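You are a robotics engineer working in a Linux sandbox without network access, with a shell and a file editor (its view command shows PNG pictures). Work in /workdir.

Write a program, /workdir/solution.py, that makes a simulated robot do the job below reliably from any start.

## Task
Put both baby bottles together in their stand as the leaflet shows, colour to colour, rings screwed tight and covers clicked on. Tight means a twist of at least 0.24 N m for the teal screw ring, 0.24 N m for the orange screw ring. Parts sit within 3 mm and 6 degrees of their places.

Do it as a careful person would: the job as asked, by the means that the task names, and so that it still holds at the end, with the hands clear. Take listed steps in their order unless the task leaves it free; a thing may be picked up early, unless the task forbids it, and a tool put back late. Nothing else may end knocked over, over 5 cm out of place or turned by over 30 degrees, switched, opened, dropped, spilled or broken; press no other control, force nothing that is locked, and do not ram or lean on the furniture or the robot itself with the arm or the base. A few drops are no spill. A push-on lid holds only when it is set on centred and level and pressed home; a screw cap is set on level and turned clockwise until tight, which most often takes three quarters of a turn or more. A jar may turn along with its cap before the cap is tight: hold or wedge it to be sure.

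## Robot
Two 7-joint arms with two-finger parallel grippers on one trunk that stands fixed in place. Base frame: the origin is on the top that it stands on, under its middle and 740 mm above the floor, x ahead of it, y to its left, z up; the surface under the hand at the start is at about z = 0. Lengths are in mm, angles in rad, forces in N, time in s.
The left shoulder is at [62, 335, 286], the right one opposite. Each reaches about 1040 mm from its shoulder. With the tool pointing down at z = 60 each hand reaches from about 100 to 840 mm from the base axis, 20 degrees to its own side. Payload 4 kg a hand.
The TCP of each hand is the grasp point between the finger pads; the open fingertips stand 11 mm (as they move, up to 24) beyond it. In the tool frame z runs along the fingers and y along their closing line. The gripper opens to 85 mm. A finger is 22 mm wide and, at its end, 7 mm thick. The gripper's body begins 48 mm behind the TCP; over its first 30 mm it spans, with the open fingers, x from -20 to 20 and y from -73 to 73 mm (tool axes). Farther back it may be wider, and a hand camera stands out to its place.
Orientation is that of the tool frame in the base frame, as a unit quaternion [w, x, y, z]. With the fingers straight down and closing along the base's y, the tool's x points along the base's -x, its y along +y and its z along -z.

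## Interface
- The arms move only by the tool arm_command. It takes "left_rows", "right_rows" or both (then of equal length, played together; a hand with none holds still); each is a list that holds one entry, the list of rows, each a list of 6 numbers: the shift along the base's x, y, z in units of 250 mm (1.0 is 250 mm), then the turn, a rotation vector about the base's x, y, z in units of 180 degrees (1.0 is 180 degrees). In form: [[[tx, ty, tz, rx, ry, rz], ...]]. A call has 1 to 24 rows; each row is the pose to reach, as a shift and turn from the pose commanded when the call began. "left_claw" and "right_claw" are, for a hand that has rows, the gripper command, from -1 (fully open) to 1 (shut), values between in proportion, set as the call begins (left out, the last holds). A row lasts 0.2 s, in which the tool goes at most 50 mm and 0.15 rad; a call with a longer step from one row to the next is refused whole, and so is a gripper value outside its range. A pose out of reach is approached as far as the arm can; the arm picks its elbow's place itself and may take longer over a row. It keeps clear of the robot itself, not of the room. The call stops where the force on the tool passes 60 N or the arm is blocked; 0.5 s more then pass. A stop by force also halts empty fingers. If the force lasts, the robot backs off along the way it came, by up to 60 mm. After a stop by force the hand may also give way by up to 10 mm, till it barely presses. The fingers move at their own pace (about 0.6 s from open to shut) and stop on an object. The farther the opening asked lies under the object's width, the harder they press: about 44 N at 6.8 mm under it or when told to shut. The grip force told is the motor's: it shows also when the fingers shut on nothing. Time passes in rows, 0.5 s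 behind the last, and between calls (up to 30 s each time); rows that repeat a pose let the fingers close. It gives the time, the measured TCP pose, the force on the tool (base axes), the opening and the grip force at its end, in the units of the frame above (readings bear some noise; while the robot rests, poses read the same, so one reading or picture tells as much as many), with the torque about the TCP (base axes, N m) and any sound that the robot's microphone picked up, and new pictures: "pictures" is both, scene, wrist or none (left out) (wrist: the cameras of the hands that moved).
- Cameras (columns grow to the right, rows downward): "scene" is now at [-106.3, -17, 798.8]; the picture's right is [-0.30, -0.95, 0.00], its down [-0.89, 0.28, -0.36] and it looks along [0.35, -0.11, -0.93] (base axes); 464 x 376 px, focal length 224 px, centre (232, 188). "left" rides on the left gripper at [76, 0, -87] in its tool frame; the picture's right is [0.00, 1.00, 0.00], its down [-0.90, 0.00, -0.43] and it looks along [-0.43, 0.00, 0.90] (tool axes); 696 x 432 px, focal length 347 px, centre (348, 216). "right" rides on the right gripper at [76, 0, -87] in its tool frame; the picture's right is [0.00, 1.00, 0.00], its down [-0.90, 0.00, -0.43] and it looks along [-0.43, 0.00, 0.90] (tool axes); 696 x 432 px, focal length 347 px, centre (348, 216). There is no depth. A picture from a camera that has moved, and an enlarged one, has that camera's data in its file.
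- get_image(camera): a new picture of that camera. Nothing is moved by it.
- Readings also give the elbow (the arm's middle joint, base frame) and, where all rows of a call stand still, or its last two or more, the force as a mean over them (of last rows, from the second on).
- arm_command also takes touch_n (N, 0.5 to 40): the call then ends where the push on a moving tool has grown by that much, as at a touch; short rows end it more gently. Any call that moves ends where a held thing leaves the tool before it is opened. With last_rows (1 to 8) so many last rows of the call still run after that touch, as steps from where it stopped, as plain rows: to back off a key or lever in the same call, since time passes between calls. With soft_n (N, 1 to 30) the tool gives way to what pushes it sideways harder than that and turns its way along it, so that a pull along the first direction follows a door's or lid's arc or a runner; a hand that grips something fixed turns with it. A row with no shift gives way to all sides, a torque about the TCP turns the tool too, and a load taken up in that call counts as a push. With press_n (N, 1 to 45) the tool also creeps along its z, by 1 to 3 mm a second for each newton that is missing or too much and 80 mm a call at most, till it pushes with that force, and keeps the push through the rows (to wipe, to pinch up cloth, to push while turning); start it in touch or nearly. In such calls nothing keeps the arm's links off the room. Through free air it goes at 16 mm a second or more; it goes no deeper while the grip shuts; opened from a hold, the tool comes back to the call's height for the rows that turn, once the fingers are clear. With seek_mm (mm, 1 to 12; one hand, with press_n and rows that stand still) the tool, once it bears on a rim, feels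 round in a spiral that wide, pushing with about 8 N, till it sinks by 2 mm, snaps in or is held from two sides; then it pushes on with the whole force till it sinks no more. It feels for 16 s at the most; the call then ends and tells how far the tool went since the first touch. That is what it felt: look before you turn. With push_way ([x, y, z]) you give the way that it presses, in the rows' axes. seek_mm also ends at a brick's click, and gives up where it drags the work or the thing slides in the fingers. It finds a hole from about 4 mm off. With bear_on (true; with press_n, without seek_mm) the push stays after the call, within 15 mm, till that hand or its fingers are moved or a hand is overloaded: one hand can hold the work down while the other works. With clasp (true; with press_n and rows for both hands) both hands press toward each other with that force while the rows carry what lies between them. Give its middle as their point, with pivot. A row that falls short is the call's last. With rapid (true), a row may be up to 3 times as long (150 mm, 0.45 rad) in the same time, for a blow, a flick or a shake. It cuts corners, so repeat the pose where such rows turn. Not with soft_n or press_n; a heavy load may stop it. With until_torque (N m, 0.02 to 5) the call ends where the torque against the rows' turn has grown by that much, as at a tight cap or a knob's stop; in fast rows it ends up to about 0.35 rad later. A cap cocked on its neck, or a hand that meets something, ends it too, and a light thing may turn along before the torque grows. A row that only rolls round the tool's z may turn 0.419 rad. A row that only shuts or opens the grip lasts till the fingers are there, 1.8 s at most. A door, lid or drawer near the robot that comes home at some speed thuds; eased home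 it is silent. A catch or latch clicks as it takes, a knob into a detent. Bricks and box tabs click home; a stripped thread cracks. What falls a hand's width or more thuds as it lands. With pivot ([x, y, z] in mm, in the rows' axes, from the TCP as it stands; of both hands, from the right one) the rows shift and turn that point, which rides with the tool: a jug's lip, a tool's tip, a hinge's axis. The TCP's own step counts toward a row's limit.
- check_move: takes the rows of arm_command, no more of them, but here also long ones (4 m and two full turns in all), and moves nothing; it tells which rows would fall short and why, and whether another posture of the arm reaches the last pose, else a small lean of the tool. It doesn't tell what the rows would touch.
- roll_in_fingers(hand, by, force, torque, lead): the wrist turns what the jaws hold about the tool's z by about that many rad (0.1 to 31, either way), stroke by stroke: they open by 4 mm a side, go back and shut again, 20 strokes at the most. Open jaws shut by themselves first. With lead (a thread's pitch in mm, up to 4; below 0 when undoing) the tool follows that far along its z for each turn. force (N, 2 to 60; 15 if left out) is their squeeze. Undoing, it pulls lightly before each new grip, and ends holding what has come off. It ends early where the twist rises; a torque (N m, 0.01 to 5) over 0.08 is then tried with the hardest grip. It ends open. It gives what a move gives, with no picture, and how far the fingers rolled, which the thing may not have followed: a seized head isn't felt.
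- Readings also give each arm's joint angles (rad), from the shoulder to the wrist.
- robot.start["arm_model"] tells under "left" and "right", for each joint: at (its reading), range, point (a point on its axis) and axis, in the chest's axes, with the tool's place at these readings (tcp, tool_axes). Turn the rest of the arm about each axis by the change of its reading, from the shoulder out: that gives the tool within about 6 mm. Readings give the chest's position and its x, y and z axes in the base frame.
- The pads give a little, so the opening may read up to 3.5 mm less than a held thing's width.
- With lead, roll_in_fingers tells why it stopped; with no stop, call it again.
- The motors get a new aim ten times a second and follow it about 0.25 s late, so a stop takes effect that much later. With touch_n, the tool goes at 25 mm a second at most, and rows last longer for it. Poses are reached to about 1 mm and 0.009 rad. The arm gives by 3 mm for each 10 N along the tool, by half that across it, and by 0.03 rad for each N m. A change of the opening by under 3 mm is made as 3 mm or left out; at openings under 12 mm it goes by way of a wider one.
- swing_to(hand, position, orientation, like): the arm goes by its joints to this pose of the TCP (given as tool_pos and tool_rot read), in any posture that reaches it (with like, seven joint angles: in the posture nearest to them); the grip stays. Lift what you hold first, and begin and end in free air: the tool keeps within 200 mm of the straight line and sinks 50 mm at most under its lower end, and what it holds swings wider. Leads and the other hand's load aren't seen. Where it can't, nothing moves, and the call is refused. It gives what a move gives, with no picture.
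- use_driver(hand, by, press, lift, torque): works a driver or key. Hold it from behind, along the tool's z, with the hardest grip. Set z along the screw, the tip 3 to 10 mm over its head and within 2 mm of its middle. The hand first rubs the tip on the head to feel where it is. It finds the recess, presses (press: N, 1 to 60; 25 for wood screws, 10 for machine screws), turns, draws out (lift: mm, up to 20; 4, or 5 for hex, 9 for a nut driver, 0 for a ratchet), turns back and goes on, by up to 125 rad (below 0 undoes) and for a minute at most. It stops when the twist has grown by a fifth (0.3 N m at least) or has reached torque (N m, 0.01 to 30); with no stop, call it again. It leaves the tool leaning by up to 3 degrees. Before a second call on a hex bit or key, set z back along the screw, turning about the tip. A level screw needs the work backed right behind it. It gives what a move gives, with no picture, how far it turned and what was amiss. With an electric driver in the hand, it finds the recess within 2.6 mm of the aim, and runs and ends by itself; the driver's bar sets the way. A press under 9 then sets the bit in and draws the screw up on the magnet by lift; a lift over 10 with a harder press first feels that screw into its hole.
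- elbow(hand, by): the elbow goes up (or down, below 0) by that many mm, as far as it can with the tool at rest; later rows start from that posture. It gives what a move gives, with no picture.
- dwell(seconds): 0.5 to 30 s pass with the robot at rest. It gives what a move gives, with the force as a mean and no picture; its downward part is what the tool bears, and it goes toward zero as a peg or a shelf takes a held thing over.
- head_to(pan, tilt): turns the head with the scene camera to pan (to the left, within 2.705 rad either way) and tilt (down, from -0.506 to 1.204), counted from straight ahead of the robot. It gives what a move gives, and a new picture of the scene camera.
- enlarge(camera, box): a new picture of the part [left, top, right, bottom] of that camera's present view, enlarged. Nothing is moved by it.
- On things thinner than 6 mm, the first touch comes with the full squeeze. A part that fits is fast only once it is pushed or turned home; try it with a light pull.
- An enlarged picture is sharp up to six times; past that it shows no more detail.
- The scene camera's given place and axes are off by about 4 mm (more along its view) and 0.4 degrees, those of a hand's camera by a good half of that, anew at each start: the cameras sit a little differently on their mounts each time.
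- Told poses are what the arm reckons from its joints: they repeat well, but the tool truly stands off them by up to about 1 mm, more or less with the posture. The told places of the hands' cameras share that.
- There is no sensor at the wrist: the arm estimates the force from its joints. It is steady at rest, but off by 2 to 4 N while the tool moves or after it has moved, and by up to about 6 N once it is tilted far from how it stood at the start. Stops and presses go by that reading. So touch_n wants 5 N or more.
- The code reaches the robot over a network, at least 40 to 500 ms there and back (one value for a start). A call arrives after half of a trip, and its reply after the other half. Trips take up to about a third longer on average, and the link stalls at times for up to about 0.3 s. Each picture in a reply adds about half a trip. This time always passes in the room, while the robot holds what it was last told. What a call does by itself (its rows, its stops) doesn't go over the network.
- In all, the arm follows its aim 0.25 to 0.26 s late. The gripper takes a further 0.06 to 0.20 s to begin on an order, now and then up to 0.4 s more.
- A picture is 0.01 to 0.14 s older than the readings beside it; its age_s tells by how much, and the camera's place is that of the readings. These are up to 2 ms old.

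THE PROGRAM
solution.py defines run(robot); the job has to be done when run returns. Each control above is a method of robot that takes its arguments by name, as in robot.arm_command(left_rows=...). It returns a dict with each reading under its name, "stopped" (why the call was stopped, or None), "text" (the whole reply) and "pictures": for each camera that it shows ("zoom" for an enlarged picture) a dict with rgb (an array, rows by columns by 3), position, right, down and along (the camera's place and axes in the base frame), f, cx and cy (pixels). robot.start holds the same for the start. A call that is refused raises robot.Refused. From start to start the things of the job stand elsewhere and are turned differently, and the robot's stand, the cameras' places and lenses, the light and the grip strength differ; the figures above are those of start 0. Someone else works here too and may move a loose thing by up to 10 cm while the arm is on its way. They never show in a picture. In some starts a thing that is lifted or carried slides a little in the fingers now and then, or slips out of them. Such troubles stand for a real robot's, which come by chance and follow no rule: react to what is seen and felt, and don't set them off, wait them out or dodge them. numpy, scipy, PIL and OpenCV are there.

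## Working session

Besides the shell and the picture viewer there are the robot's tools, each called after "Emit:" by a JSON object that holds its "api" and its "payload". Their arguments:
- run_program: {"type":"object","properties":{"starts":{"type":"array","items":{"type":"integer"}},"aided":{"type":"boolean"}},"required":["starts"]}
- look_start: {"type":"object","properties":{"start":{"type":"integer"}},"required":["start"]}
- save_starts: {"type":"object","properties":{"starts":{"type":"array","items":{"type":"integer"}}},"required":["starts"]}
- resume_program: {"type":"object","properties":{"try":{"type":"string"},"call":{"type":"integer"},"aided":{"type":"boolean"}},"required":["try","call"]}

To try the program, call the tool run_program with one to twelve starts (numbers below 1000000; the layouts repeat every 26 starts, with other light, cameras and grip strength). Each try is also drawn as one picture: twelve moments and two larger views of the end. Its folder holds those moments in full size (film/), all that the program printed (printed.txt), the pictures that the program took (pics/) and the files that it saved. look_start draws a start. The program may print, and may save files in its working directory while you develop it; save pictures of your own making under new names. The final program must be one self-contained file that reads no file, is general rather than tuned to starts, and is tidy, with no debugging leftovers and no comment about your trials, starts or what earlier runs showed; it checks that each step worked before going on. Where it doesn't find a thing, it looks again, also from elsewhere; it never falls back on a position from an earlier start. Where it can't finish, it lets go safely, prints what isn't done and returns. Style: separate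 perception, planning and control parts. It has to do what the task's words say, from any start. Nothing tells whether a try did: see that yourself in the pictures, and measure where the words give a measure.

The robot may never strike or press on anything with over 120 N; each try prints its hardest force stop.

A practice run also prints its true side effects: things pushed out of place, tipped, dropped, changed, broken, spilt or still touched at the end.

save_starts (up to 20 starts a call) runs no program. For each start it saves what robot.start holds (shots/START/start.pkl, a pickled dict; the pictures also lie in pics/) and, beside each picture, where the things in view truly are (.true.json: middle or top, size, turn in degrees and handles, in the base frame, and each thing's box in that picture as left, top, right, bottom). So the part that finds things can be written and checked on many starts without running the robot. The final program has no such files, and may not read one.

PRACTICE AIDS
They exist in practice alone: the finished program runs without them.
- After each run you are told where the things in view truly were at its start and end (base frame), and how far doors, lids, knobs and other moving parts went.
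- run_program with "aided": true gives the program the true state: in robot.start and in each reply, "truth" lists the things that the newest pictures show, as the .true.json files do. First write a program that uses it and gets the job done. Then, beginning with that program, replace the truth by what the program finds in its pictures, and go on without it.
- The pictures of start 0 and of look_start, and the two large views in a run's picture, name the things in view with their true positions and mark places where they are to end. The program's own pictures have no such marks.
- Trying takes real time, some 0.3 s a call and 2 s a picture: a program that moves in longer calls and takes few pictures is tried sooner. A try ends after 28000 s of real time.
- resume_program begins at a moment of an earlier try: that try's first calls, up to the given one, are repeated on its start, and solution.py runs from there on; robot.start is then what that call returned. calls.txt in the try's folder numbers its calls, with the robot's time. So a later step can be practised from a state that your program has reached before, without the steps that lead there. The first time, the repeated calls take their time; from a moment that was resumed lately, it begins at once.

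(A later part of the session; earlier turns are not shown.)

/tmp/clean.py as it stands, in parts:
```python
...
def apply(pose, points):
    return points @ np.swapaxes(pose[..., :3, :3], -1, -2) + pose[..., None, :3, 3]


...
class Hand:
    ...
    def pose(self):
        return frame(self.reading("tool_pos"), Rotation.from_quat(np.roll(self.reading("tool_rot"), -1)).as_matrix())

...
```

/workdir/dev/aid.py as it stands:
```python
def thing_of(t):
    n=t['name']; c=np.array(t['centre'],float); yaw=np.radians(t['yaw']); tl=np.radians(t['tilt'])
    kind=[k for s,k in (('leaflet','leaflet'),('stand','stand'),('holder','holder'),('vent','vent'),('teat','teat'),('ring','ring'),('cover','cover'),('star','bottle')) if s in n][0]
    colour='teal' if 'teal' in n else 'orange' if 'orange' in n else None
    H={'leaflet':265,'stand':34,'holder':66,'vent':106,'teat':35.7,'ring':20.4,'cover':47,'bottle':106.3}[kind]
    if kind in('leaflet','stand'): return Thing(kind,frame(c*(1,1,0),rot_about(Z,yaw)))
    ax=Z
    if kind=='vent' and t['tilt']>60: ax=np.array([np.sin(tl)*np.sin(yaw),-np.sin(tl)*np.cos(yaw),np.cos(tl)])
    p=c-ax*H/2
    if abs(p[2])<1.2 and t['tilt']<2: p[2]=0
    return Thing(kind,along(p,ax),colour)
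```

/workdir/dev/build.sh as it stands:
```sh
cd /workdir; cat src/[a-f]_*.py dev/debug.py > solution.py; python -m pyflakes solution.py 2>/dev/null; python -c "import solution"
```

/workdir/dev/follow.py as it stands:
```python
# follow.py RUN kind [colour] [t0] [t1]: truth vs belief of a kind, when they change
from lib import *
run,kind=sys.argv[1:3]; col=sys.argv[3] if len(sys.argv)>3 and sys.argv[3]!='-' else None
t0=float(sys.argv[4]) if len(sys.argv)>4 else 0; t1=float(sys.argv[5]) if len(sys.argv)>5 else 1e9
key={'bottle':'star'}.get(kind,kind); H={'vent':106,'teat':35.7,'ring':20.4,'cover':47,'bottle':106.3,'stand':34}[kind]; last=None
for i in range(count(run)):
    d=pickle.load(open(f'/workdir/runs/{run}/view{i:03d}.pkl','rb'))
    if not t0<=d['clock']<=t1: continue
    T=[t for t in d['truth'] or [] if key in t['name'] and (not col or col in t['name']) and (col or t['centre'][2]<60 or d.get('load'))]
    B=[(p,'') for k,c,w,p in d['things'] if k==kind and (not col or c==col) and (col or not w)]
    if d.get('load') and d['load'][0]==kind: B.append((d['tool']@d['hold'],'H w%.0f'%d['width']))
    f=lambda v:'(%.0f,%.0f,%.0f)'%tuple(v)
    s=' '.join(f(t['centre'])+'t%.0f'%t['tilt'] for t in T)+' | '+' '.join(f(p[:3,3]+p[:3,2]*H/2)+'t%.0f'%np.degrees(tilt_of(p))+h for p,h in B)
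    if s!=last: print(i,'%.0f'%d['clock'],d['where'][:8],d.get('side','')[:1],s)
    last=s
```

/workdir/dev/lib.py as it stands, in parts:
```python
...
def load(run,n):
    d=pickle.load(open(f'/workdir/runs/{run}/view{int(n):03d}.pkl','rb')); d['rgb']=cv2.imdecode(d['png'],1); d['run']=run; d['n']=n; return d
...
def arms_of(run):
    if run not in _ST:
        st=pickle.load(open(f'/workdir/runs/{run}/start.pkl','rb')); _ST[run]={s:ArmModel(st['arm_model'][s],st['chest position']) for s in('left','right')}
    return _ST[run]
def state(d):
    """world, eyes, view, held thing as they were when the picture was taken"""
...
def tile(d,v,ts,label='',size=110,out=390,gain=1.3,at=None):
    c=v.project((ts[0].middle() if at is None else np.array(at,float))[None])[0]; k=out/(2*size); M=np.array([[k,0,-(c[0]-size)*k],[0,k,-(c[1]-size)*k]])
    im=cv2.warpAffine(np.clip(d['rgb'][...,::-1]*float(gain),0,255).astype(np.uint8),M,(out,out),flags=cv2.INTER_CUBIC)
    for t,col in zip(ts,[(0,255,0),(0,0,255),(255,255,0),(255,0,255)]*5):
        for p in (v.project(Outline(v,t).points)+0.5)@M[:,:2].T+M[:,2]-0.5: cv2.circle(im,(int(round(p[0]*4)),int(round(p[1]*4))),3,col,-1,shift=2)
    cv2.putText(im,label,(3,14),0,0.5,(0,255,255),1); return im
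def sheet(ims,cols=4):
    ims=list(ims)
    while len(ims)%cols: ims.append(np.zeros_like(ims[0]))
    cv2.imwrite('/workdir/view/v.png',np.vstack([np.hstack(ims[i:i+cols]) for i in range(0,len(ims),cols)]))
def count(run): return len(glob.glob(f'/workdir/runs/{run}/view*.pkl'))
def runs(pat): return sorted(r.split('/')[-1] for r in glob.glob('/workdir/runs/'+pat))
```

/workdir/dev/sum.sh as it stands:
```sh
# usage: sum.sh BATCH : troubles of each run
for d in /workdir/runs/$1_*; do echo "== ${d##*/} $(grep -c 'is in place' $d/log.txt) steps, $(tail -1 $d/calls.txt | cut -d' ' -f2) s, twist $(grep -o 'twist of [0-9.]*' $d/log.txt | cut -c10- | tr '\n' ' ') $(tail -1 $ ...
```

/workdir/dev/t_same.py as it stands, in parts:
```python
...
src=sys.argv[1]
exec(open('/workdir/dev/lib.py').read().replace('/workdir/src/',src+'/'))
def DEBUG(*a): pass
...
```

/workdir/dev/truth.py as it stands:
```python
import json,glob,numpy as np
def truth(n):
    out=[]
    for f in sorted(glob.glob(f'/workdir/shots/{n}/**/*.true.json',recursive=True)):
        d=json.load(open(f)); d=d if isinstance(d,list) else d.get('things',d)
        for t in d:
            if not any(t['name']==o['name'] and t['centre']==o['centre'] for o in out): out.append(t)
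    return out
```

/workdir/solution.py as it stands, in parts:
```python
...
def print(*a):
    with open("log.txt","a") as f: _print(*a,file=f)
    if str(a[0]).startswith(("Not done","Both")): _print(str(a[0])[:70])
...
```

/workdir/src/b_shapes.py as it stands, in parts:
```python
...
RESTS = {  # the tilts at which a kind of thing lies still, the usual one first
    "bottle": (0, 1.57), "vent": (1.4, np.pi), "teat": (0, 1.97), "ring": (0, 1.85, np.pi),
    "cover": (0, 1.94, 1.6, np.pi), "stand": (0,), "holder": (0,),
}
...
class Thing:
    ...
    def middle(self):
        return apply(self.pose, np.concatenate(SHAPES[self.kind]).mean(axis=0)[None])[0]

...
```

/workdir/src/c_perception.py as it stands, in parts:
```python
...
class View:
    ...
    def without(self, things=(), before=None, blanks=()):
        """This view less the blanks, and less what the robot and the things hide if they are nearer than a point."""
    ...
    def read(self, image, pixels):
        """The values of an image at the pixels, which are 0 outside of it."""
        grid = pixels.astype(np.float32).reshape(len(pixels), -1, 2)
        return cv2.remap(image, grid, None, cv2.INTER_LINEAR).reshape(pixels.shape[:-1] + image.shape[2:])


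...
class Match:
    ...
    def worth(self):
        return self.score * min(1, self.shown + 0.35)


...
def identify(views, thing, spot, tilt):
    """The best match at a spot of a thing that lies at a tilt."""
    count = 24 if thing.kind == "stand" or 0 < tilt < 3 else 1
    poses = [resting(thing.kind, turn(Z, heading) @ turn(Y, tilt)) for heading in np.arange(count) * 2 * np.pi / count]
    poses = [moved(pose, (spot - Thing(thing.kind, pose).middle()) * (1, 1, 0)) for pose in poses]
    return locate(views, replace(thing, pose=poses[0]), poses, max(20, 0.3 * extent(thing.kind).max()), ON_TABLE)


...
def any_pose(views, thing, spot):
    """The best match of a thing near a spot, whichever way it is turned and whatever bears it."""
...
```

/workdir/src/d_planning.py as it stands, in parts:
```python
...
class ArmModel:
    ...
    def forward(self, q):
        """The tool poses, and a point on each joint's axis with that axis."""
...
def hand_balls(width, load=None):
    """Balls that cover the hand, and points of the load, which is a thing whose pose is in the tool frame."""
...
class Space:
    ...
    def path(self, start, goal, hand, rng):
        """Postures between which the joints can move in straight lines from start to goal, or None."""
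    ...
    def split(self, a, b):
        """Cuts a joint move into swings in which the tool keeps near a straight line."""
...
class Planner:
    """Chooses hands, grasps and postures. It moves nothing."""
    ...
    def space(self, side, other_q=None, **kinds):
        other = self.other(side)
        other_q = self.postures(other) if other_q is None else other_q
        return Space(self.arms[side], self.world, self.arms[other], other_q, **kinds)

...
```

Emit:
{"api": "run_program", "payload": {"starts": [156,157,158,160,161,162,163,166,167,175,176,180], "aided": true}}

```text
start 156: the program ran to its end; ended at 1280 s after 739 calls; force stops 0; side effects: none; picture: runs/035_start156/film.png
truly, at the start (base frame, mm): bottle stand middle [215.0, -200.0, 17.0], turned -90.0 degrees; teal star bottle middle [375.0, -69.0, 53.0], turned -165.0 degrees; vent tube middle [166.0, 222.0, 12.0], turned -155.0 degrees; bottle teat middle [138.0, 22.0, 18.0], turned 102.0 degrees; orange star bottle middle [362.0, -223.0, 53.0], turned 35.0 degrees; vent tube middle [241.0, -585.0, 12.0], turned -38.0 degrees; bottle teat middle [179.0, -70.0, 18.0], turned 166.0 degrees; teal screw ring middle [211.0, 26.0, 10.0], turned -94.0 degrees; teal bottle cover middle [409.0, 153.0, 24.0], turned 97.0 degrees; orange screw ring middle [275.0, -365.0, 10.0], turned -11.0 degrees; orange bottle cover middle [80.0, -182.0, 24.0], turned 133.0 degrees; bottle leaflet middle [539.0, -225.0, 133.0], turned -93.0 degrees; tube holder middle [275.0, 160.0, 33.0], turned 180.0 degrees
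truly, at the end (base frame, mm): bottle stand middle [214.0, -201.0, 17.0], turned -90.0 degrees; teal star bottle middle [214.0, -153.0, 61.0], turned 102.0 degrees; orange star bottle middle [214.0, -250.0, 61.0], turned -39.0 degrees; teal screw ring middle [214.0, -153.0, 111.0], turned 1.0 degrees; teal bottle cover middle [214.0, -153.0, 133.0], turned 64.0 degrees; orange screw ring middle [214.0, -250.0, 111.0], turned 92.0 degrees; orange bottle cover middle [214.0, -250.0, 133.0], turned 133.0 degrees
Both bottles are put together.

start 157: the program ran to its end; ended at 906 s after 554 calls; force stops 0; side effects: none; picture: runs/035_start157/film.png
truly, at the start (base frame, mm): bottle stand middle [537.0, -3.0, 17.0], turned 51.0 degrees; teal star bottle middle [532.0, -211.0, 53.0], turned -102.0 degrees; vent tube middle [237.0, 113.0, 12.0], turned 14.0 degrees; bottle teat middle [347.0, -46.0, 18.0], turned 168.0 degrees; orange star bottle middle [824.0, -226.0, 53.0], turned -143.0 degrees; vent tube middle [670.0, -67.0, 12.0], turned 178.0 degrees; bottle teat middle [675.0, 95.0, 18.0], turned 153.0 degrees; teal screw ring middle [361.0, -146.0, 10.0], turned 141.0 degrees; teal bottle cover middle [355.0, 115.0, 24.0], turned 84.0 degrees; orange screw ring middle [771.0, -58.0, 10.0], turned -177.0 degrees; orange bottle cover middle [657.0, -254.0, 24.0], turned 56.0 degrees; bottle leaflet middle [533.0, 291.0, 133.0], turned 0.0 degrees; tube holder middle [240.0, -25.0, 33.0], turned -90.0 degrees
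truly, at the end (base frame, mm): bottle stand middle [537.0, -3.0, 17.0], turned 51.0 degrees; teal star bottle middle [507.0, -39.0, 61.0], turned -131.0 degrees; vent tube middle [507.0, -39.0, 74.0], turned -62.0 degrees; orange star bottle middle [569.0, 36.0, 61.0], turned 166.0 degrees; teal screw ring middle [507.0, -39.0, 111.0], turned -57.0 degrees; teal bottle cover middle [507.0, -39.0, 133.0], turned 86.0 degrees; orange screw ring middle [569.0, 36.0, 111.0], turned -54.0 degrees; orange bottle cover middle [569.0, 36.0, 133.0], turned -106.0 degrees
Both bottles are put together.

start 158: the program ran to its end; ended at 1034 s after 611 calls; force stops 0; side effects: none; picture: runs/035_start158/film.png
truly, at the start (base frame, mm): bottle stand middle [521.0, -63.0, 17.0], turned 108.0 degrees; teal star bottle middle [126.0, 122.0, 53.0], turned -77.0 degrees; vent tube middle [388.0, -7.0, 12.0], turned -89.0 degrees; bottle teat middle [373.0, -72.0, 18.0], turned -142.0 degrees; orange star bottle middle [888.0, -208.0, 53.0], turned -97.0 degrees; vent tube middle [709.0, -199.0, 12.0], turned 132.0 degrees; bottle teat middle [614.0, -240.0, 18.0], turned 19.0 degrees; teal screw ring middle [232.0, -123.0, 10.0], turned -41.0 degrees; teal bottle cover middle [435.0, -223.0, 24.0], turned -60.0 degrees; orange screw ring middle [823.0, 53.0, 10.0], turned 83.0 degrees; orange bottle cover middle [682.0, 16.0, 24.0], turned 120.0 degrees; bottle leaflet middle [600.0, 200.0, 133.0], turned 1.0 degrees; tube holder middle [140.0, -25.0, 33.0], turned -90.0 degrees
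truly, at the end (base frame, mm): bottle stand middle [521.0, -63.0, 17.0], turned 107.0 degrees; teal star bottle middle [536.0, -108.0, 61.0], turned -169.0 degrees; vent tube middle [535.0, -108.0, 74.0], turned 119.0 degrees; bottle teat middle [508.0, -17.0, 133.0], turned -123.0 degrees; orange star bottle middle [508.0, -16.0, 61.0], turned -118.0 degrees; bottle teat middle [535.0, -108.0, 133.0], turned -52.0 degrees; teal screw ring middle [536.0, -108.0, 111.0], turned 88.0 degrees; teal bottle cover middle [536.0, -108.0, 133.0], turned -53.0 degrees; orange screw ring middle [508.0, -16.0, 111.0], turned -148.0 degrees; orange bottle cover middle [508.0, -16.0, 133.0], turned 113.0 degrees
Both bottles are put together.

start 160: the program ran to its end; ended at 1167 s after 670 calls; force stops 0; side effects: none; picture: runs/035_start160/film.png
truly, at the start (base frame, mm): bottle stand middle [637.0, -194.0, 17.0], turned 116.0 degrees; teal star bottle middle [359.0, 77.0, 53.0], turned 103.0 degrees; vent tube middle [445.0, -208.0, 12.0], turned 20.0 degrees; bottle teat middle [435.0, -82.0, 18.0], turned 166.0 degrees; orange star bottle middle [493.0, 90.0, 53.0], turned -128.0 degrees; vent tube middle [842.0, -84.0, 12.0], turned 98.0 degrees; bottle teat middle [712.0, 32.0, 18.0], turned -64.0 degrees; teal screw ring middle [131.0, 4.0, 10.0], turned -109.0 degrees; teal bottle cover middle [335.0, -274.0, 24.0], turned -166.0 degrees; orange screw ring middle [817.0, 131.0, 10.0], turned 59.0 degrees; orange bottle cover middle [616.0, 44.0, 24.0], turned 165.0 degrees; tube holder middle [240.0, -25.0, 33.0], turned -90.0 degrees; bottle leaflet middle [678.0, 288.0, 133.0], turned -2.0 degrees
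truly, at the end (base frame, mm): bottle stand middle [637.0, -193.0, 17.0], turned 116.0 degrees; teal star bottle middle [658.0, -237.0, 61.0], turned 35.0 degrees; vent tube middle [658.0, -238.0, 74.0], turned -22.0 degrees; bottle teat middle [658.0, -238.0, 133.0], turned 58.0 degrees; orange star bottle middle [615.0, -149.0, 61.0], turned 131.0 degrees; vent tube middle [615.0, -149.0, 74.0], turned -11.0 degrees; bottle teat middle [615.0, -149.0, 133.0], turned -161.0 degrees; teal screw ring middle [658.0, -237.0, 111.0], turned -80.0 degrees; teal bottle cover middle [658.0, -237.0, 133.0], turned -76.0 degrees; orange screw ring middle [615.0, -149.0, 111.0], turned 147.0 degrees; orange bottle cover middle [615.0, -149.0, 133.0], turned 164.0 degrees
Both bottles are put together.

start 161: the program ran to its end; ended at 1644 s after 660 calls; force stops 0; side effects: fb teat orange on the floor; picture: runs/035_start161/film.png
truly, at the start (base frame, mm): bottle stand middle [478.0, -176.0, 17.0], turned -88.0 degrees; teal star bottle middle [39.0, -170.0, 53.0], turned 36.0 degrees; vent tube middle [177.0, -147.0, 12.0], turned 134.0 degrees; bottle teat middle [597.0, -249.0, 18.0], turned 63.0 degrees; orange star bottle middle [675.0, -5.0, 53.0], turned 174.0 degrees; vent tube middle [668.0, -133.0, 12.0], turned 78.0 degrees; bottle teat middle [788.0, -250.0, 18.0], turned -164.0 degrees; teal screw ring middle [283.0, 80.0, 10.0], turned -11.0 degrees; teal bottle cover middle [323.0, -63.0, 24.0], turned -82.0 degrees; orange screw ring middle [677.0, 94.0, 10.0], turned -115.0 degrees; orange bottle cover middle [558.0, 21.0, 24.0], turned -56.0 degrees; bottle leaflet middle [573.0, 275.0, 133.0], turned 2.0 degrees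; tube holder middle [860.0, -25.0, 33.0], turned -90.0 degrees
truly, at the end (base frame, mm): bottle stand middle [478.0, -176.0, 17.0], turned -88.0 degrees; teal star bottle middle [477.0, -127.0, 61.0], turned 49.0 degrees; bottle teat middle [478.0, -127.0, 134.0], turned 95.0 degrees; orange star bottle middle [479.0, -223.0, 61.0], turned 111.0 degrees; vent tube middle [479.0, -224.0, 75.0], turned 154.0 degrees; teal screw ring middle [283.0, 80.0, 10.0], turned -11.0 degrees; teal bottle cover middle [323.0, -63.0, 24.0], turned -82.0 degrees; orange screw ring middle [677.0, 94.0, 10.0], turned -115.0 degrees; orange bottle cover middle [558.0, 21.0, 24.0], turned -56.0 degrees
Not done: the teat of the orange bottle, the ring of the teal bottle,

start 162: the program ran to its end; ended at 1063 s after 641 calls; force stops 0; side effects: none; picture: runs/035_start162/film.png
truly, at the start (base frame, mm): bottle stand middle [508.0, 135.0, 17.0], turned -23.0 degrees; teal star bottle middle [577.0, -8.0, 53.0], turned -97.0 degrees; vent tube middle [900.0, -75.0, 12.0], turned 59.0 degrees; bottle teat middle [297.0, 206.0, 18.0], turned 25.0 degrees; orange star bottle middle [355.0, 35.0, 53.0], turned -46.0 degrees; vent tube middle [37.0, -104.0, 12.0], turned 79.0 degrees; bottle teat middle [297.0, -122.0, 18.0], turned 34.0 degrees; teal screw ring middle [694.0, 186.0, 10.0], turned 176.0 degrees; teal bottle cover middle [720.0, 80.0, 24.0], turned 141.0 degrees; orange screw ring middle [494.0, -37.0, 10.0], turned -18.0 degrees; orange bottle cover middle [252.0, 98.0, 24.0], turned -79.0 degrees; bottle leaflet middle [602.0, -275.0, 133.0], turned -174.0 degrees; tube holder middle [140.0, 25.0, 33.0], turned 90.0 degrees
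truly, at the end (base frame, mm): bottle stand middle [508.0, 135.0, 17.0], turned -24.0 degrees; teal star bottle middle [465.0, 153.0, 61.0], turned -129.0 degrees; orange star bottle middle [552.0, 116.0, 61.0], turned -121.0 degrees; vent tube middle [466.0, 153.0, 74.0], turned 78.0 degrees; teal screw ring middle [465.0, 153.0, 111.0], turned -43.0 degrees; teal bottle cover middle [465.0, 153.0, 133.0], turned 101.0 degrees; orange screw ring middle [552.0, 116.0, 111.0], turned 134.0 degrees; orange bottle cover middle [552.0, 116.0, 133.0], turned 26.0 degrees
Both bottles are put together.

start 163: the program ran to its end; ended at 1049 s after 592 calls; force stops 0; side effects: none; picture: runs/035_start163/film.png
truly, at the start (base frame, mm): bottle stand middle [439.0, -32.0, 17.0], turned -157.0 degrees; teal star bottle middle [789.0, 152.0, 53.0], turned -63.0 degrees; vent tube middle [997.0, 84.0, 12.0], turned -99.0 degrees; bottle teat middle [519.0, 192.0, 18.0], turned 150.0 degrees; orange star bottle middle [210.0, -71.0, 53.0], turned -1.0 degrees; vent tube middle [109.0, 184.0, 12.0], turned 15.0 degrees; bottle teat middle [619.0, 102.0, 18.0], turned 140.0 degrees; teal screw ring middle [604.0, 245.0, 10.0], turned 20.0 degrees; teal bottle cover middle [656.0, -49.0, 24.0], turned 143.0 degrees; orange screw ring middle [431.0, 102.0, 10.0], turned 96.0 degrees; orange bottle cover middle [392.0, 215.0, 24.0], turned 117.0 degrees; bottle leaflet middle [475.0, -303.0, 133.0], turned -177.0 degrees
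truly, at the end (base frame, mm): bottle stand middle [439.0, -33.0, 17.0], turned -158.0 degrees; teal star bottle middle [485.0, -15.0, 61.0], turned -132.0 degrees; vent tube middle [395.0, -52.0, 74.0], turned 66.0 degrees; bottle teat middle [395.0, -52.0, 133.0], turned 18.0 degrees; orange star bottle middle [395.0, -51.0, 61.0], turned -69.0 degrees; bottle teat middle [485.0, -15.0, 133.0], turned 40.0 degrees; teal screw ring middle [485.0, -15.0, 111.0], turned 111.0 degrees; teal bottle cover middle [485.0, -15.0, 133.0], turned -179.0 degrees; orange screw ring middle [395.0, -51.0, 111.0], turned -56.0 degrees; orange bottle cover middle [395.0, -51.0, 133.0], turned 73.0 degrees
Both bottles are put together.

start 166: the program ran to its end; ended at 1402 s after 771 calls; force stops 0; side effects: none; picture: runs/035_start166/film.png
truly, at the start (base frame, mm): bottle stand middle [633.0, -60.0, 17.0], turned 3.0 degrees; teal star bottle middle [339.0, -102.0, 53.0], turned 89.0 degrees; vent tube middle [433.0, 38.0, 12.0], turned 42.0 degrees; bottle teat middle [696.0, -200.0, 18.0], turned 73.0 degrees; orange star bottle middle [579.0, 115.0, 53.0], turned -22.0 degrees; vent tube middle [834.0, -63.0, 12.0], turned -17.0 degrees; bottle teat middle [493.0, -132.0, 18.0], turned 29.0 degrees; teal screw ring middle [606.0, -221.0, 10.0], turned -96.0 degrees; teal bottle cover middle [196.0, -163.0, 24.0], turned -51.0 degrees; orange screw ring middle [779.0, -207.0, 10.0], turned 11.0 degrees; orange bottle cover middle [750.0, 40.0, 24.0], turned 55.0 degrees; bottle leaflet middle [484.0, 292.0, 133.0], turned 2.0 degrees; tube holder middle [240.0, -25.0, 33.0], turned -90.0 degrees
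truly, at the end (base frame, mm): bottle stand middle [633.0, -60.0, 17.0], turned 3.0 degrees; teal star bottle middle [586.0, -64.0, 61.0], turned 56.0 degrees; orange star bottle middle [682.0, -57.0, 61.0], turned -105.0 degrees; teal bottle cover middle [586.0, -64.0, 134.0], turned -32.0 degrees; orange screw ring middle [682.0, -57.0, 111.0], turned 27.0 degrees; orange bottle cover middle [682.0, -57.0, 133.0], turned -168.0 degrees
Both bottles are put together.

start 167: the program ran to its end; ended at 1026 s after 640 calls; force stops 0; side effects: none; picture: runs/035_start167/film.png
truly, at the start (base frame, mm): bottle stand middle [607.0, 7.0, 17.0], turned -175.0 degrees; teal star bottle middle [639.0, -132.0, 53.0], turned -97.0 degrees; vent tube middle [288.0, -206.0, 12.0], turned 45.0 degrees; bottle teat middle [453.0, 13.0, 18.0], turned -19.0 degrees; orange star bottle middle [723.0, 124.0, 53.0], turned 84.0 degrees; vent tube middle [810.0, -37.0, 12.0], turned 61.0 degrees; bottle teat middle [510.0, -200.0, 18.0], turned -2.0 degrees; teal screw ring middle [429.0, -115.0, 10.0], turned -42.0 degrees; teal bottle cover middle [356.0, 47.0, 24.0], turned 30.0 degrees; orange screw ring middle [710.0, -212.0, 10.0], turned 158.0 degrees; orange bottle cover middle [939.0, -221.0, 24.0], turned -1.0 degrees; tube holder middle [240.0, -25.0, 33.0], turned -90.0 degrees; bottle leaflet middle [699.0, 302.0, 133.0], turned 2.0 degrees
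truly, at the end (base frame, mm): bottle stand middle [607.0, 7.0, 17.0], turned -175.0 degrees; teal star bottle middle [656.0, 12.0, 61.0], turned -147.0 degrees; vent tube middle [655.0, 11.0, 74.0], turned 163.0 degrees; bottle teat middle [655.0, 11.0, 133.0], turned -105.0 degrees; orange star bottle middle [560.0, 3.0, 61.0], turned -3.0 degrees; bottle teat middle [560.0, 3.0, 133.0], turned -168.0 degrees; teal screw ring middle [656.0, 12.0, 111.0], turned 84.0 degrees; teal bottle cover middle [656.0, 12.0, 133.0], turned 37.0 degrees; orange screw ring middle [560.0, 3.0, 111.0], turned -87.0 degrees; orange bottle cover middle [560.0, 3.0, 133.0], turned -9.0 degrees
Both bottles are put together.

start 175: the program ran to its end; ended at 1137 s after 670 calls; force stops 0; side effects: none; picture: runs/035_start175/film.png
truly, at the start (base frame, mm): bottle stand middle [545.0, 148.0, 17.0], turned 91.0 degrees; teal star bottle middle [626.0, -55.0, 53.0], turned 150.0 degrees; vent tube middle [753.0, -2.0, 12.0], turned -94.0 degrees; bottle teat middle [641.0, 104.0, 18.0], turned 125.0 degrees; orange star bottle middle [517.0, -67.0, 53.0], turned -48.0 degrees; vent tube middle [303.0, 200.0, 12.0], turned 50.0 degrees; bottle teat middle [345.0, -58.0, 18.0], turned 38.0 degrees; teal screw ring middle [846.0, 78.0, 10.0], turned 61.0 degrees; teal bottle cover middle [777.0, 193.0, 24.0], turned 114.0 degrees; orange screw ring middle [248.0, -69.0, 10.0], turned 29.0 degrees; orange bottle cover middle [99.0, 4.0, 24.0], turned -14.0 degrees; bottle leaflet middle [499.0, -254.0, 133.0], turned 172.0 degrees; tube holder middle [240.0, 25.0, 33.0], turned 90.0 degrees
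truly, at the end (base frame, mm): bottle stand middle [544.0, 147.0, 17.0], turned 91.0 degrees; teal star bottle middle [545.0, 99.0, 61.0], turned 113.0 degrees; orange star bottle middle [544.0, 196.0, 61.0], turned -150.0 degrees; teal screw ring middle [545.0, 99.0, 111.0], turned 172.0 degrees; teal bottle cover middle [545.0, 99.0, 133.0], turned 84.0 degrees; orange screw ring middle [544.0, 196.0, 111.0], turned -108.0 degrees; orange bottle cover middle [544.0, 196.0, 133.0], turned 77.0 degrees
Both bottles are put together.

start 176: the program ran to its end; ended at 1823 s after 723 calls; force stops 0; side effects: fb vent teal on the floor; picture: runs/035_start176/film.png
truly, at the start (base frame, mm): bottle stand middle [412.0, 206.0, 17.0], turned 115.0 degrees; teal star bottle middle [467.0, 32.0, 53.0], turned -110.0 degrees; vent tube middle [648.0, -67.0, 12.0], turned 119.0 degrees; bottle teat middle [451.0, -49.0, 18.0], turned -130.0 degrees; orange star bottle middle [592.0, 186.0, 53.0], turned 43.0 degrees; vent tube middle [246.0, -72.0, 12.0], turned 105.0 degrees; bottle teat middle [169.0, -160.0, 18.0], turned -3.0 degrees; teal screw ring middle [707.0, 77.0, 10.0], turned -168.0 degrees; teal bottle cover middle [974.0, -34.0, 24.0], turned 131.0 degrees; orange screw ring middle [367.0, 38.0, 10.0], turned -72.0 degrees; orange bottle cover middle [110.0, 173.0, 24.0], turned 60.0 degrees; bottle leaflet middle [454.0, -277.0, 133.0], turned 173.0 degrees; tube holder middle [140.0, 25.0, 33.0], turned 90.0 degrees
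truly, at the end (base frame, mm): bottle stand middle [412.0, 206.0, 17.0], turned 115.0 degrees; teal star bottle middle [432.0, 163.0, 61.0], turned -95.0 degrees; bottle teat middle [451.0, -49.0, 18.0], turned -130.0 degrees; orange star bottle middle [391.0, 248.0, 61.0], turned 78.0 degrees; vent tube middle [432.0, 163.0, 75.0], turned 135.0 degrees; bottle teat middle [169.0, -160.0, 18.0], turned -3.0 degrees; teal screw ring middle [707.0, 77.0, 10.0], turned -168.0 degrees; teal bottle cover middle [974.0, -34.0, 24.0], turned 131.0 degrees; orange screw ring middle [367.0, 38.0, 10.0], turned -72.0 degrees; orange bottle cover middle [110.0, 173.0, 24.0], turned 60.0 degrees
Not done: the vent of the orange bottle, the teat of the teal bottle,

start 180: the program ran to its end; ended at 1033 s after 609 calls; force stops 0; side effects: none; picture: runs/035_start180/film.png
truly, at the start (base frame, mm): bottle stand middle [481.0, 164.0, 17.0], turned 128.0 degrees; teal star bottle middle [340.0, 61.0, 53.0], turned 14.0 degrees; vent tube middle [710.0, 35.0, 12.0], turned -69.0 degrees; bottle teat middle [662.0, 149.0, 18.0], turned -151.0 degrees; orange star bottle middle [439.0, -1.0, 53.0], turned 3.0 degrees; vent tube middle [132.0, 122.0, 12.0], turned -91.0 degrees; bottle teat middle [193.0, 207.0, 18.0], turned 180.0 degrees; teal screw ring middle [589.0, -39.0, 10.0], turned -5.0 degrees; teal bottle cover middle [782.0, 259.0, 24.0], turned 72.0 degrees; orange screw ring middle [321.0, 213.0, 10.0], turned 179.0 degrees; orange bottle cover middle [249.0, 26.0, 24.0], turned 180.0 degrees; bottle leaflet middle [584.0, -251.0, 133.0], turned 177.0 degrees; tube holder middle [140.0, 25.0, 33.0], turned 90.0 degrees
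truly, at the end (base frame, mm): bottle stand middle [482.0, 165.0, 17.0], turned 128.0 degrees; teal star bottle middle [512.0, 127.0, 61.0], turned -34.0 degrees; orange star bottle middle [454.0, 203.0, 61.0], turned -16.0 degrees; teal screw ring middle [512.0, 127.0, 111.0], turned 170.0 degrees; teal bottle cover middle [513.0, 127.0, 134.0], turned 44.0 degrees; orange screw ring middle [454.0, 203.0, 111.0], turned -47.0 degrees; orange bottle cover middle [454.0, 203.0, 133.0], turned -126.0 degrees
Both bottles are put together.
```

```bash
cd /workdir && sh dev/build.sh; sh dev/sum.sh 035 100 14 | grep -v "INJECT plan"; cd dev; python - <<'E'
from lib import *
for run in ('035_start161','035_start176'):
    d=load(run,5); w,e,v,_=state(d); print(run,[(n.round(2)[:2].tolist(),round(o),bool(wl)) for n,o,wl in w.edges])
E
```

```text
== 035_start156 10 steps, 1280.3 s, twist 0.52 0.68  Both bottles are put together.
INJECT drop teat at [ 279. -166.  234.] tilt 0.2 [433]
436 s: the teat slipped out of the left hand
491 s: the teat has slipped in or out of the left hand
INJECT drop teal cover at [409. 152. 134.] tilt 0.2 [1110]
1114 s: the teal cover slipped out of the left hand
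== 035_start157 10 steps, 906.2 s, twist 0.96 0.52  Both bottles are put together.
INJECT drop vent at [558. -31. 256.] tilt 0.4 [206]
209 s: the vent slipped out of the left hand
INJECT drop orange cover at [607. -27. 227.] tilt 0.5 [801]
804 s: the orange cover slipped out of the right hand
== 035_start158 10 steps, 1033.8 s, twist 0.80 0.67  Both bottles are put together.
INJECT drop teat at [467. -30. 200.] tilt 0.2 [313]
316 s: the teat slipped out of the right hand
396 s: the teat has slipped in or out of the left hand
INJECT drop orange ring at [800.  52. 140.] tilt 0.1 [692]
695 s: the orange ring slipped out of the right hand
== 035_start160 10 steps, 1166.8 s, twist 0.42 0.51  Both bottles are put together.
INJECT drop vent at [380.  56. 174.] tilt 1.5 [254]
258 s: the vent slipped out of the right hand
308 s: the vent slipped out of the right hand
INJECT drop teal ring at [256.  50. 145.] tilt 0.4 [534]
537 s: the teal ring slipped out of the right hand
== 035_start161 5 steps, 1644.0 s, twist  Not done: the teat of the oran
INJECT drop orange bottle at [ 497. -194.  256.] tilt 0.2 [133]
136 s: the orange bottle slipped out of the left hand
204 s: the orange bottle has slipped in or out of the right hand
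INJECT drop teat at [ 555. -250.  225.] tilt 0.2 [376]
379 s: the teat slipped out of the right hand
1001 s: the teat is not to be found
1629 s: no free path for the left arm
1629 s: no free path for the left arm
1629 s: the teat is not to be found
== 035_start162 10 steps, 1062.5 s, twist 0.73 0.69  Both bottles are put together.
INJECT drop vent at [ 357. -281.  366.] tilt 1.7 [169]
172 s: the vent slipped out of the left hand
INJECT drop teal ring at [695. 186. 133.] tilt 0.2 [486]
490 s: the teal ring slipped out of the left hand
== 035_start163 10 steps, 1048.6 s, twist 0.71 0.84  Both bottles are put together.
INJECT drop vent at [284.  40. 183.] tilt 0.9 [180]
184 s: the vent slipped out of the left hand
INJECT drop orange ring at [408. -24. 229.] tilt 0.2 [661]
666 s: the orange ring slipped out of the left hand
== 035_start166 10 steps, 1402.0 s, twist 0.55 0.46  Both bottles are put together.
INJECT drop orange ring at [ 754. -158.  168.] tilt 0.9 [704]
707 s: the orange ring slipped out of the right hand
845 s: the orange ring has slipped in or out of the right hand
INJECT drop orange cover at [749.  41. 136.] tilt 0.0 [1279]
1283 s: the orange cover slipped out of the left hand
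== 035_start167 10 steps, 1025.9 s, twist 0.79 0.54  Both bottles are put together.
INJECT drop vent at [ 323. -242.  173.] tilt 1.6 [161]
164 s: the vent slipped out of the right hand
INJECT drop teat at [ 508. -199.  139.] tilt 0.5 [376]
379 s: the teat slipped out of the left hand
== 035_start175 10 steps, 1137.1 s, twist 0.45 0.51  Both bottles are put together.
INJECT drop orange bottle at [583. 171. 258.] tilt 0.2 [140]
144 s: the orange bottle slipped out of the left hand
INJECT drop teat at [611.  99. 172.] tilt 0.2 [358]
362 s: the teat slipped out of the left hand
== 035_start176 3 steps, 1823.0 s, twist  Not done: the vent of the oran
INJECT drop vent at [412. 404. 303.] tilt 0.3 [233]
238 s: the vent slipped out of the right hand
1035 s: the vent is not to be found
1813 s: the vent is not to be found
== 035_start180 10 steps, 1033.2 s, twist 0.70 0.64  Both bottles are put together.
INJECT drop vent at [566. 197. 207.] tilt 0.7 [155]
158 s: the vent slipped out of the left hand
INJECT drop teal ring at [533.  99. 232.] tilt 0.2 [380]
383 s: the teal ring slipped out of the right hand
961 s: the orange cover slipped out of the left hand
035_start161 [([1.0, -0.01], 1145, True), ([-1.0, 0.01], 155, False), ([0.01, 1.0], 420, True), ([-0.01, -1.0], 410, False)]
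035_start176 [([1.0, -0.0], 1147, False), ([-1.0, 0.0], 153, True), ([0.0, 1.0], 406, False), ([-0.0, -1.0], 424, True)]
```

```bash
cd /workdir/dev && python follow.py 035_start156 teat - 430 620 | cut -c1-130; echo; python follow.py 035_start158 teat - 310 500| cut -c1-130; echo; python follow.py 035_start161 bottle orange 130 260; echo; python follow.py 035_start166 ring orange 700 1000; grep -h -B1 "slipped in or out" ../runs/035_*/log.txt | grep held | cut -c1-120
```

```text
55 441 look_at l (413,-86,11)t113 | 
58 481 take l (413,-86,11)t113 | (413,-87,12)t113
60 491 take l (413,-87,122)t113 (215,-151,134)t0 | (413,-87,122)t113H w34
61 499 look_at l (371,-95,18)t0 | 
64 518 take l (371,-95,18)t0 | (371,-96,18)t0
66 531 take l (371,-96,128)t0 (215,-151,134)t0 | (371,-96,128)t0H w25
67 534 mount l (217,-248,229)t0 (215,-151,134)t0 | (216,-249,228)t0H w25
68 536 lower l (216,-248,158)t0 (215,-151,134)t0 | (216,-249,158)t0H w25
69 540 lower l (215,-248,153)t0 (215,-151,134)t0 | (215,-249,152)t0H w25
70 550 mount l  | 
73 569 take l (216,-248,134)t0 (215,-151,134)t0 | 
77 587 mount l  | 

44 319 look_at r (190,-35,11)t113 | 
50 373 take l (190,-35,11)t113 | (190,-36,12)t113
51 375 take l (190,-35,11)t113 | (189,-35,12)t113
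52 385 take l (189,-34,117)t113 (535,-108,134)t0 | (189,-34,120)t113H w25
53 396 mount l (412,-63,34)t138 (535,-108,134)t0 | (458,-66,163)t0H w27
54 412 look_at r (361,-67,18)t0 | 
57 439 take r (361,-67,18)t0 | (362,-68,18)t0
58 440 take r (361,-67,18)t0 | (361,-68,18)t0
59 450 take r (362,-67,129)t0 (535,-108,134)t0 | (362,-67,128)t0H w25
60 453 mount r (507,-16,228)t0 (535,-108,134)t0 | (506,-17,228)t0H w25
61 455 lower r (509,-18,159)t1 (535,-108,134)t0 | (508,-19,158)t0H w25
62 458 lower r (508,-18,152)t1 (535,-108,134)t0 | (508,-19,151)t1H w25
63 470 mount r  | 
66 498 take l (508,-17,134)t0 (535,-108,134)t0 | 

18 145 look_at r (620,-160,27)t90 | 
21 171 take r (620,-160,27)t90 | (620,-160,27)t90
23 183 take r (620,-159,136)t90 | (620,-161,137)t90H w38
24 196 mount r (465,-284,131)t0 | (465,-285,132)t0H w38
25 198 lower r (482,-224,100)t0 | (481,-224,100)t0H w38
26 204 lower r (479,-223,61)t0 | (481,-225,85)t0H w35
27 219 look_at r (479,-223,61)t0 | 
28 228 take r (479,-223,61)t0 | (480,-224,60)t0
32 248 lower r (479,-223,61)t0 | (478,-223,60)t0

61 716 look_at r (852,-132,10)t180 | 
64 751 take r (852,-132,10)t180 | (852,-134,10)t180
65 753 take r (852,-132,10)t180 | (851,-134,10)t180
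66 762 take r (852,-132,120)t180 | (851,-135,120)t180H w52
67 769 put_down r (340,93,125)t106 | (341,92,127)t106H w52
68 780 put_down r (363,64,25)t104 | 
72 832 take r (363,64,25)t104 | (361,64,25)t73
73 834 take r (363,64,25)t104 | (361,67,25)t73
74 845 take r (362,63,137)t104 | (360,68,136)t73H w53
75 854 put_down r (449,-22,89)t173 | (449,-19,93)t0H w53
76 864 put_down r (421,32,10)t180 | 
80 909 take r (421,32,10)t180 | (420,32,10)t180
81 911 take r (421,32,10)t180 | (420,31,10)t180
82 922 take r (420,32,120)t180 | (420,31,121)t180H w53
83 932 put_down r (375,4,107)t106 | (375,4,108)t106H w53
84 942 put_down r (364,59,25)t104 | 
88 996 take r (364,59,25)t104 | (365,59,25)t106
89 998 take r (364,59,25)t104 | (364,59,25)t106
     v74 take:r@845 | held orange ring,False,0.4,0.64,0.93,1.9,5.1
```

```bash
cd /workdir/dev && cat offline.py t_plan.py
```

```text
import sys,glob,pickle,time,json,numpy as np
sys.path.insert(0,'/workdir/dev')
from truth import truth
for f in sorted(glob.glob('/workdir/src/[abcd]_*.py')): exec(compile(open(f).read(),f,'exec'))
exec(open('/workdir/dev/aid.py').read())
def setup(n):
    st=pickle.load(open(f'/workdir/shots/{n}/start.pkl','rb'))
    arms={s:ArmModel(st['arm_model'][s],st['chest position']) for s in('left','right')}
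    w=World(); w.things=[thing_of(t) for t in truth(n)]
    if len(w.all('holder'))==1:
        h=w.all('holder')[0].pose[:3,3]; x={240:960,140:860,960:240,860:140}.get(int(h[0]))
        if x: w.things.append(Thing('holder',frame([x,h[1],0])))
    lf=w.all('leaflet')[0]; nrm=lf.pose[:3,1]
    w.edges=[(nrm,lf.pose[:3,3]@nrm+135,True)]
    Q={s:np.array(st[s+'_joint angles']) for s in arms}
    return st,arms,w,Q,Planner(arms,w,lambda s:Q[s])
LOG=[]
SEEN=[]
def DEBUG(*a): print(*a)
exec(open('/workdir/dev/offline.py').read())
for n in map(int,sys.argv[1:]):
    st,arms,w,Q,P=setup(n); out=[]; t0=time.time()
    for s in arms: Q[s]=P.rest(s)
    for kind in ORDER:
        for col in COLOURS:
            c=w.loose(kind,col)
            if not c: out.append(kind+' missing'); continue
            part=c[0]; g=P.direct(part,col); tag=''
            if not g:
                g=P.relay(part,col); tag='R'
            if not g: out.append(f'{kind} FAIL {part.pose[:2,3].round()}')
            else:
                nm=g.key[2]
                out.append(f"{kind[0]}{tag}{g.side[0]}{nm if not isinstance(nm,tuple) else str(nm)+str(g.key[3])}:{g.cost:.1f}")
                o=P.other(g.side); Q[o]=P.rest(o)
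                way=P.space(g.side).path(Q[g.side],g.posture,hand_balls(g.opening),P.rng)
                out[-1]+=f'/{len(way) if way else "NOPATH"}'; Q[g.side]=g.lifted
            part.pose=w.seat(kind,col); part.well=col
    print(n,'%.0fs'%(time.time()-t0),' '.join(out),flush=True)
```

```bash
cd /workdir/dev && grep -E "v7[01] " ../runs/035_start166/log.txt | grep -o "flat/propped.*" | cut -c1-200; cat > t_carry.py <<'E'
# paths of carried parts on logged states: nearness to open edges, height, swings, time
import sys
src=sys.argv[1]
exec(open('/workdir/dev/lib.py').read().replace('/workdir/src/',src+'/'))
import os
if not os.path.exists('/workdir/dev/carry.pkl'):
    C=[]
    for run in runs('034*')+runs('035*'):
        V=[pickle.load(open(f,'rb')) for f in sorted(glob.glob(f'/workdir/runs/{run}/view*.pkl'))]
        C+=[(run,i) for i,(a,b) in enumerate(zip(V,V[1:])) if a.get('load') and b.get('load') and a['where']=='take' and b['where'] in('mount','put_down')]
    pickle.dump(C,open('/workdir/dev/carry.pkl','wb'))
R=[]
for run,i in pickle.load(open('/workdir/dev/carry.pkl','rb')):
    a=load(run,i); b=pickle.load(open(f'/workdir/runs/{run}/view{i+1:03d}.pkl','rb')); w,e,v,h=state(a); A=arms_of(run); s=a['side']
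    P=Planner(A,w,lambda k:a['Q'][k]); balls=hand_balls(a['width'],Thing(h.kind,a['hold'])); t0=time.time()
    way=P.space(s).path(a['Q'][s],b['Q'][s],balls,P.rng); dt=time.time()-t0
    if not way: print('no path',run,i); continue
    way=[a['Q'][s]]+way; q=np.concatenate([np.linspace(x,y,12) for x,y in zip(way,way[1:])])
    p=apply(A[s].forward(q)[0]@a['hold'],Thing(h.kind,np.eye(4)).middle()[None])[:,0]
    edge=np.min([o-p@n for n,o,wl in w.edges if not wl],axis=0)
    R.append((edge.min(),min(edge[0],edge[-1]),edge[0],p[:,2].max(),len(way)-1,dt,np.abs(np.diff(way,axis=0)).max(axis=1).sum()))
R=np.array(R); print(len(R))
for k,name in enumerate('edge endedge startedge height swings cpu rad'.split()): print(name,np.percentile(R[:,k],[0,2,10,25,50,75,90,98,100]).round(1),'mean %.2f'%R[:,k].mean())
E
OMP_NUM_THREADS=1 python t_carry.py /workdir/src
```

```text
flat/propped,0.64,1.85,0.74,1.27 | examine orange ring,array[360., 60., 26.],0.74,1.0,1.27
242
edge [-194.3  102.7  167.   204.2  258.1  306.8  359.7  423.2  461.8] mean 255.90
endedge [ 79.1 130.1 167.8 205.3 259.5 306.8 366.1 423.2 461.8] mean 261.81
startedge [ 82.1 141.4 190.5 239.7 335.  412.9 471.8 535.3 732.5] mean 332.54
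height [119.2 161.4 174.9 223.1 240.9 260.2 263.5 347.  407.5] mean 233.31
swings [1. 1. 1. 1. 1. 2. 2. 3. 4.] mean 1.46
cpu [0.  0.  0.  0.  0.  0.2 0.4 0.7 0.9] mean 0.13
rad [0.2 0.3 0.3 0.5 0.8 1.3 2.  2.9 3.3] mean 0.99
```

```bash
cd /workdir/dev && cat > t_ring.py <<'E'
from lib import *
run=sys.argv[1]; ns=list(map(int,sys.argv[2].split(','))); kind,col=sys.argv[3:5]; col=None if col=='-' else col
D=[load(run,n) for n in ns]; S=[state(d) for d in D]; w=S[-1][0]; views=[s[2] for s in S]
part=[t for t in w.lost if t.kind==kind and t.colour==col][0]
T=[t for d in D for t in d['truth'] if kind in t['name'] and (not col or col in t['name'])][0]; print(T)
spot=np.array(list(map(float,sys.argv[5].split(','))))
clear=[v.without(w.things,spot) for v in views]
ms=[identify(clear,part,spot,t) for t in RESTS[kind]]+[any_pose(clear,part,spot)]
for m in ms: print(round(m.worth(),2),replace(part,pose=m.pose).middle().round(1),m.pose[:3,2].round(2))
sheet([tile(d,v,[replace(part,pose=m.pose)],size=70,out=380) for m in (ms[1],ms[-1]) for d,v in zip(D,views)],3)
E
python t_ring.py 035_start166 69,70,71 ring orange 360,60,26
```

```text
{'name': 'orange screw ring', 'centre': [363.0, 64.0, 25.0], 'size': [53.0, 53.0, 20.0], 'yaw': -73.0, 'tilt': 104, 'foot_top_z': [-4.0, 55.0]}
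0.24 [377.7  64.3  11.2] [-0. -0.  1.]
0.64 [362.9  61.1  25. ] [ 0.44 -0.85 -0.28]
0.22 [363.3  65.8   9.2] [ 0.  0. -1.]
0.74 [360.7  64.9  25.7] [-0.44  0.85  0.3 ]
```

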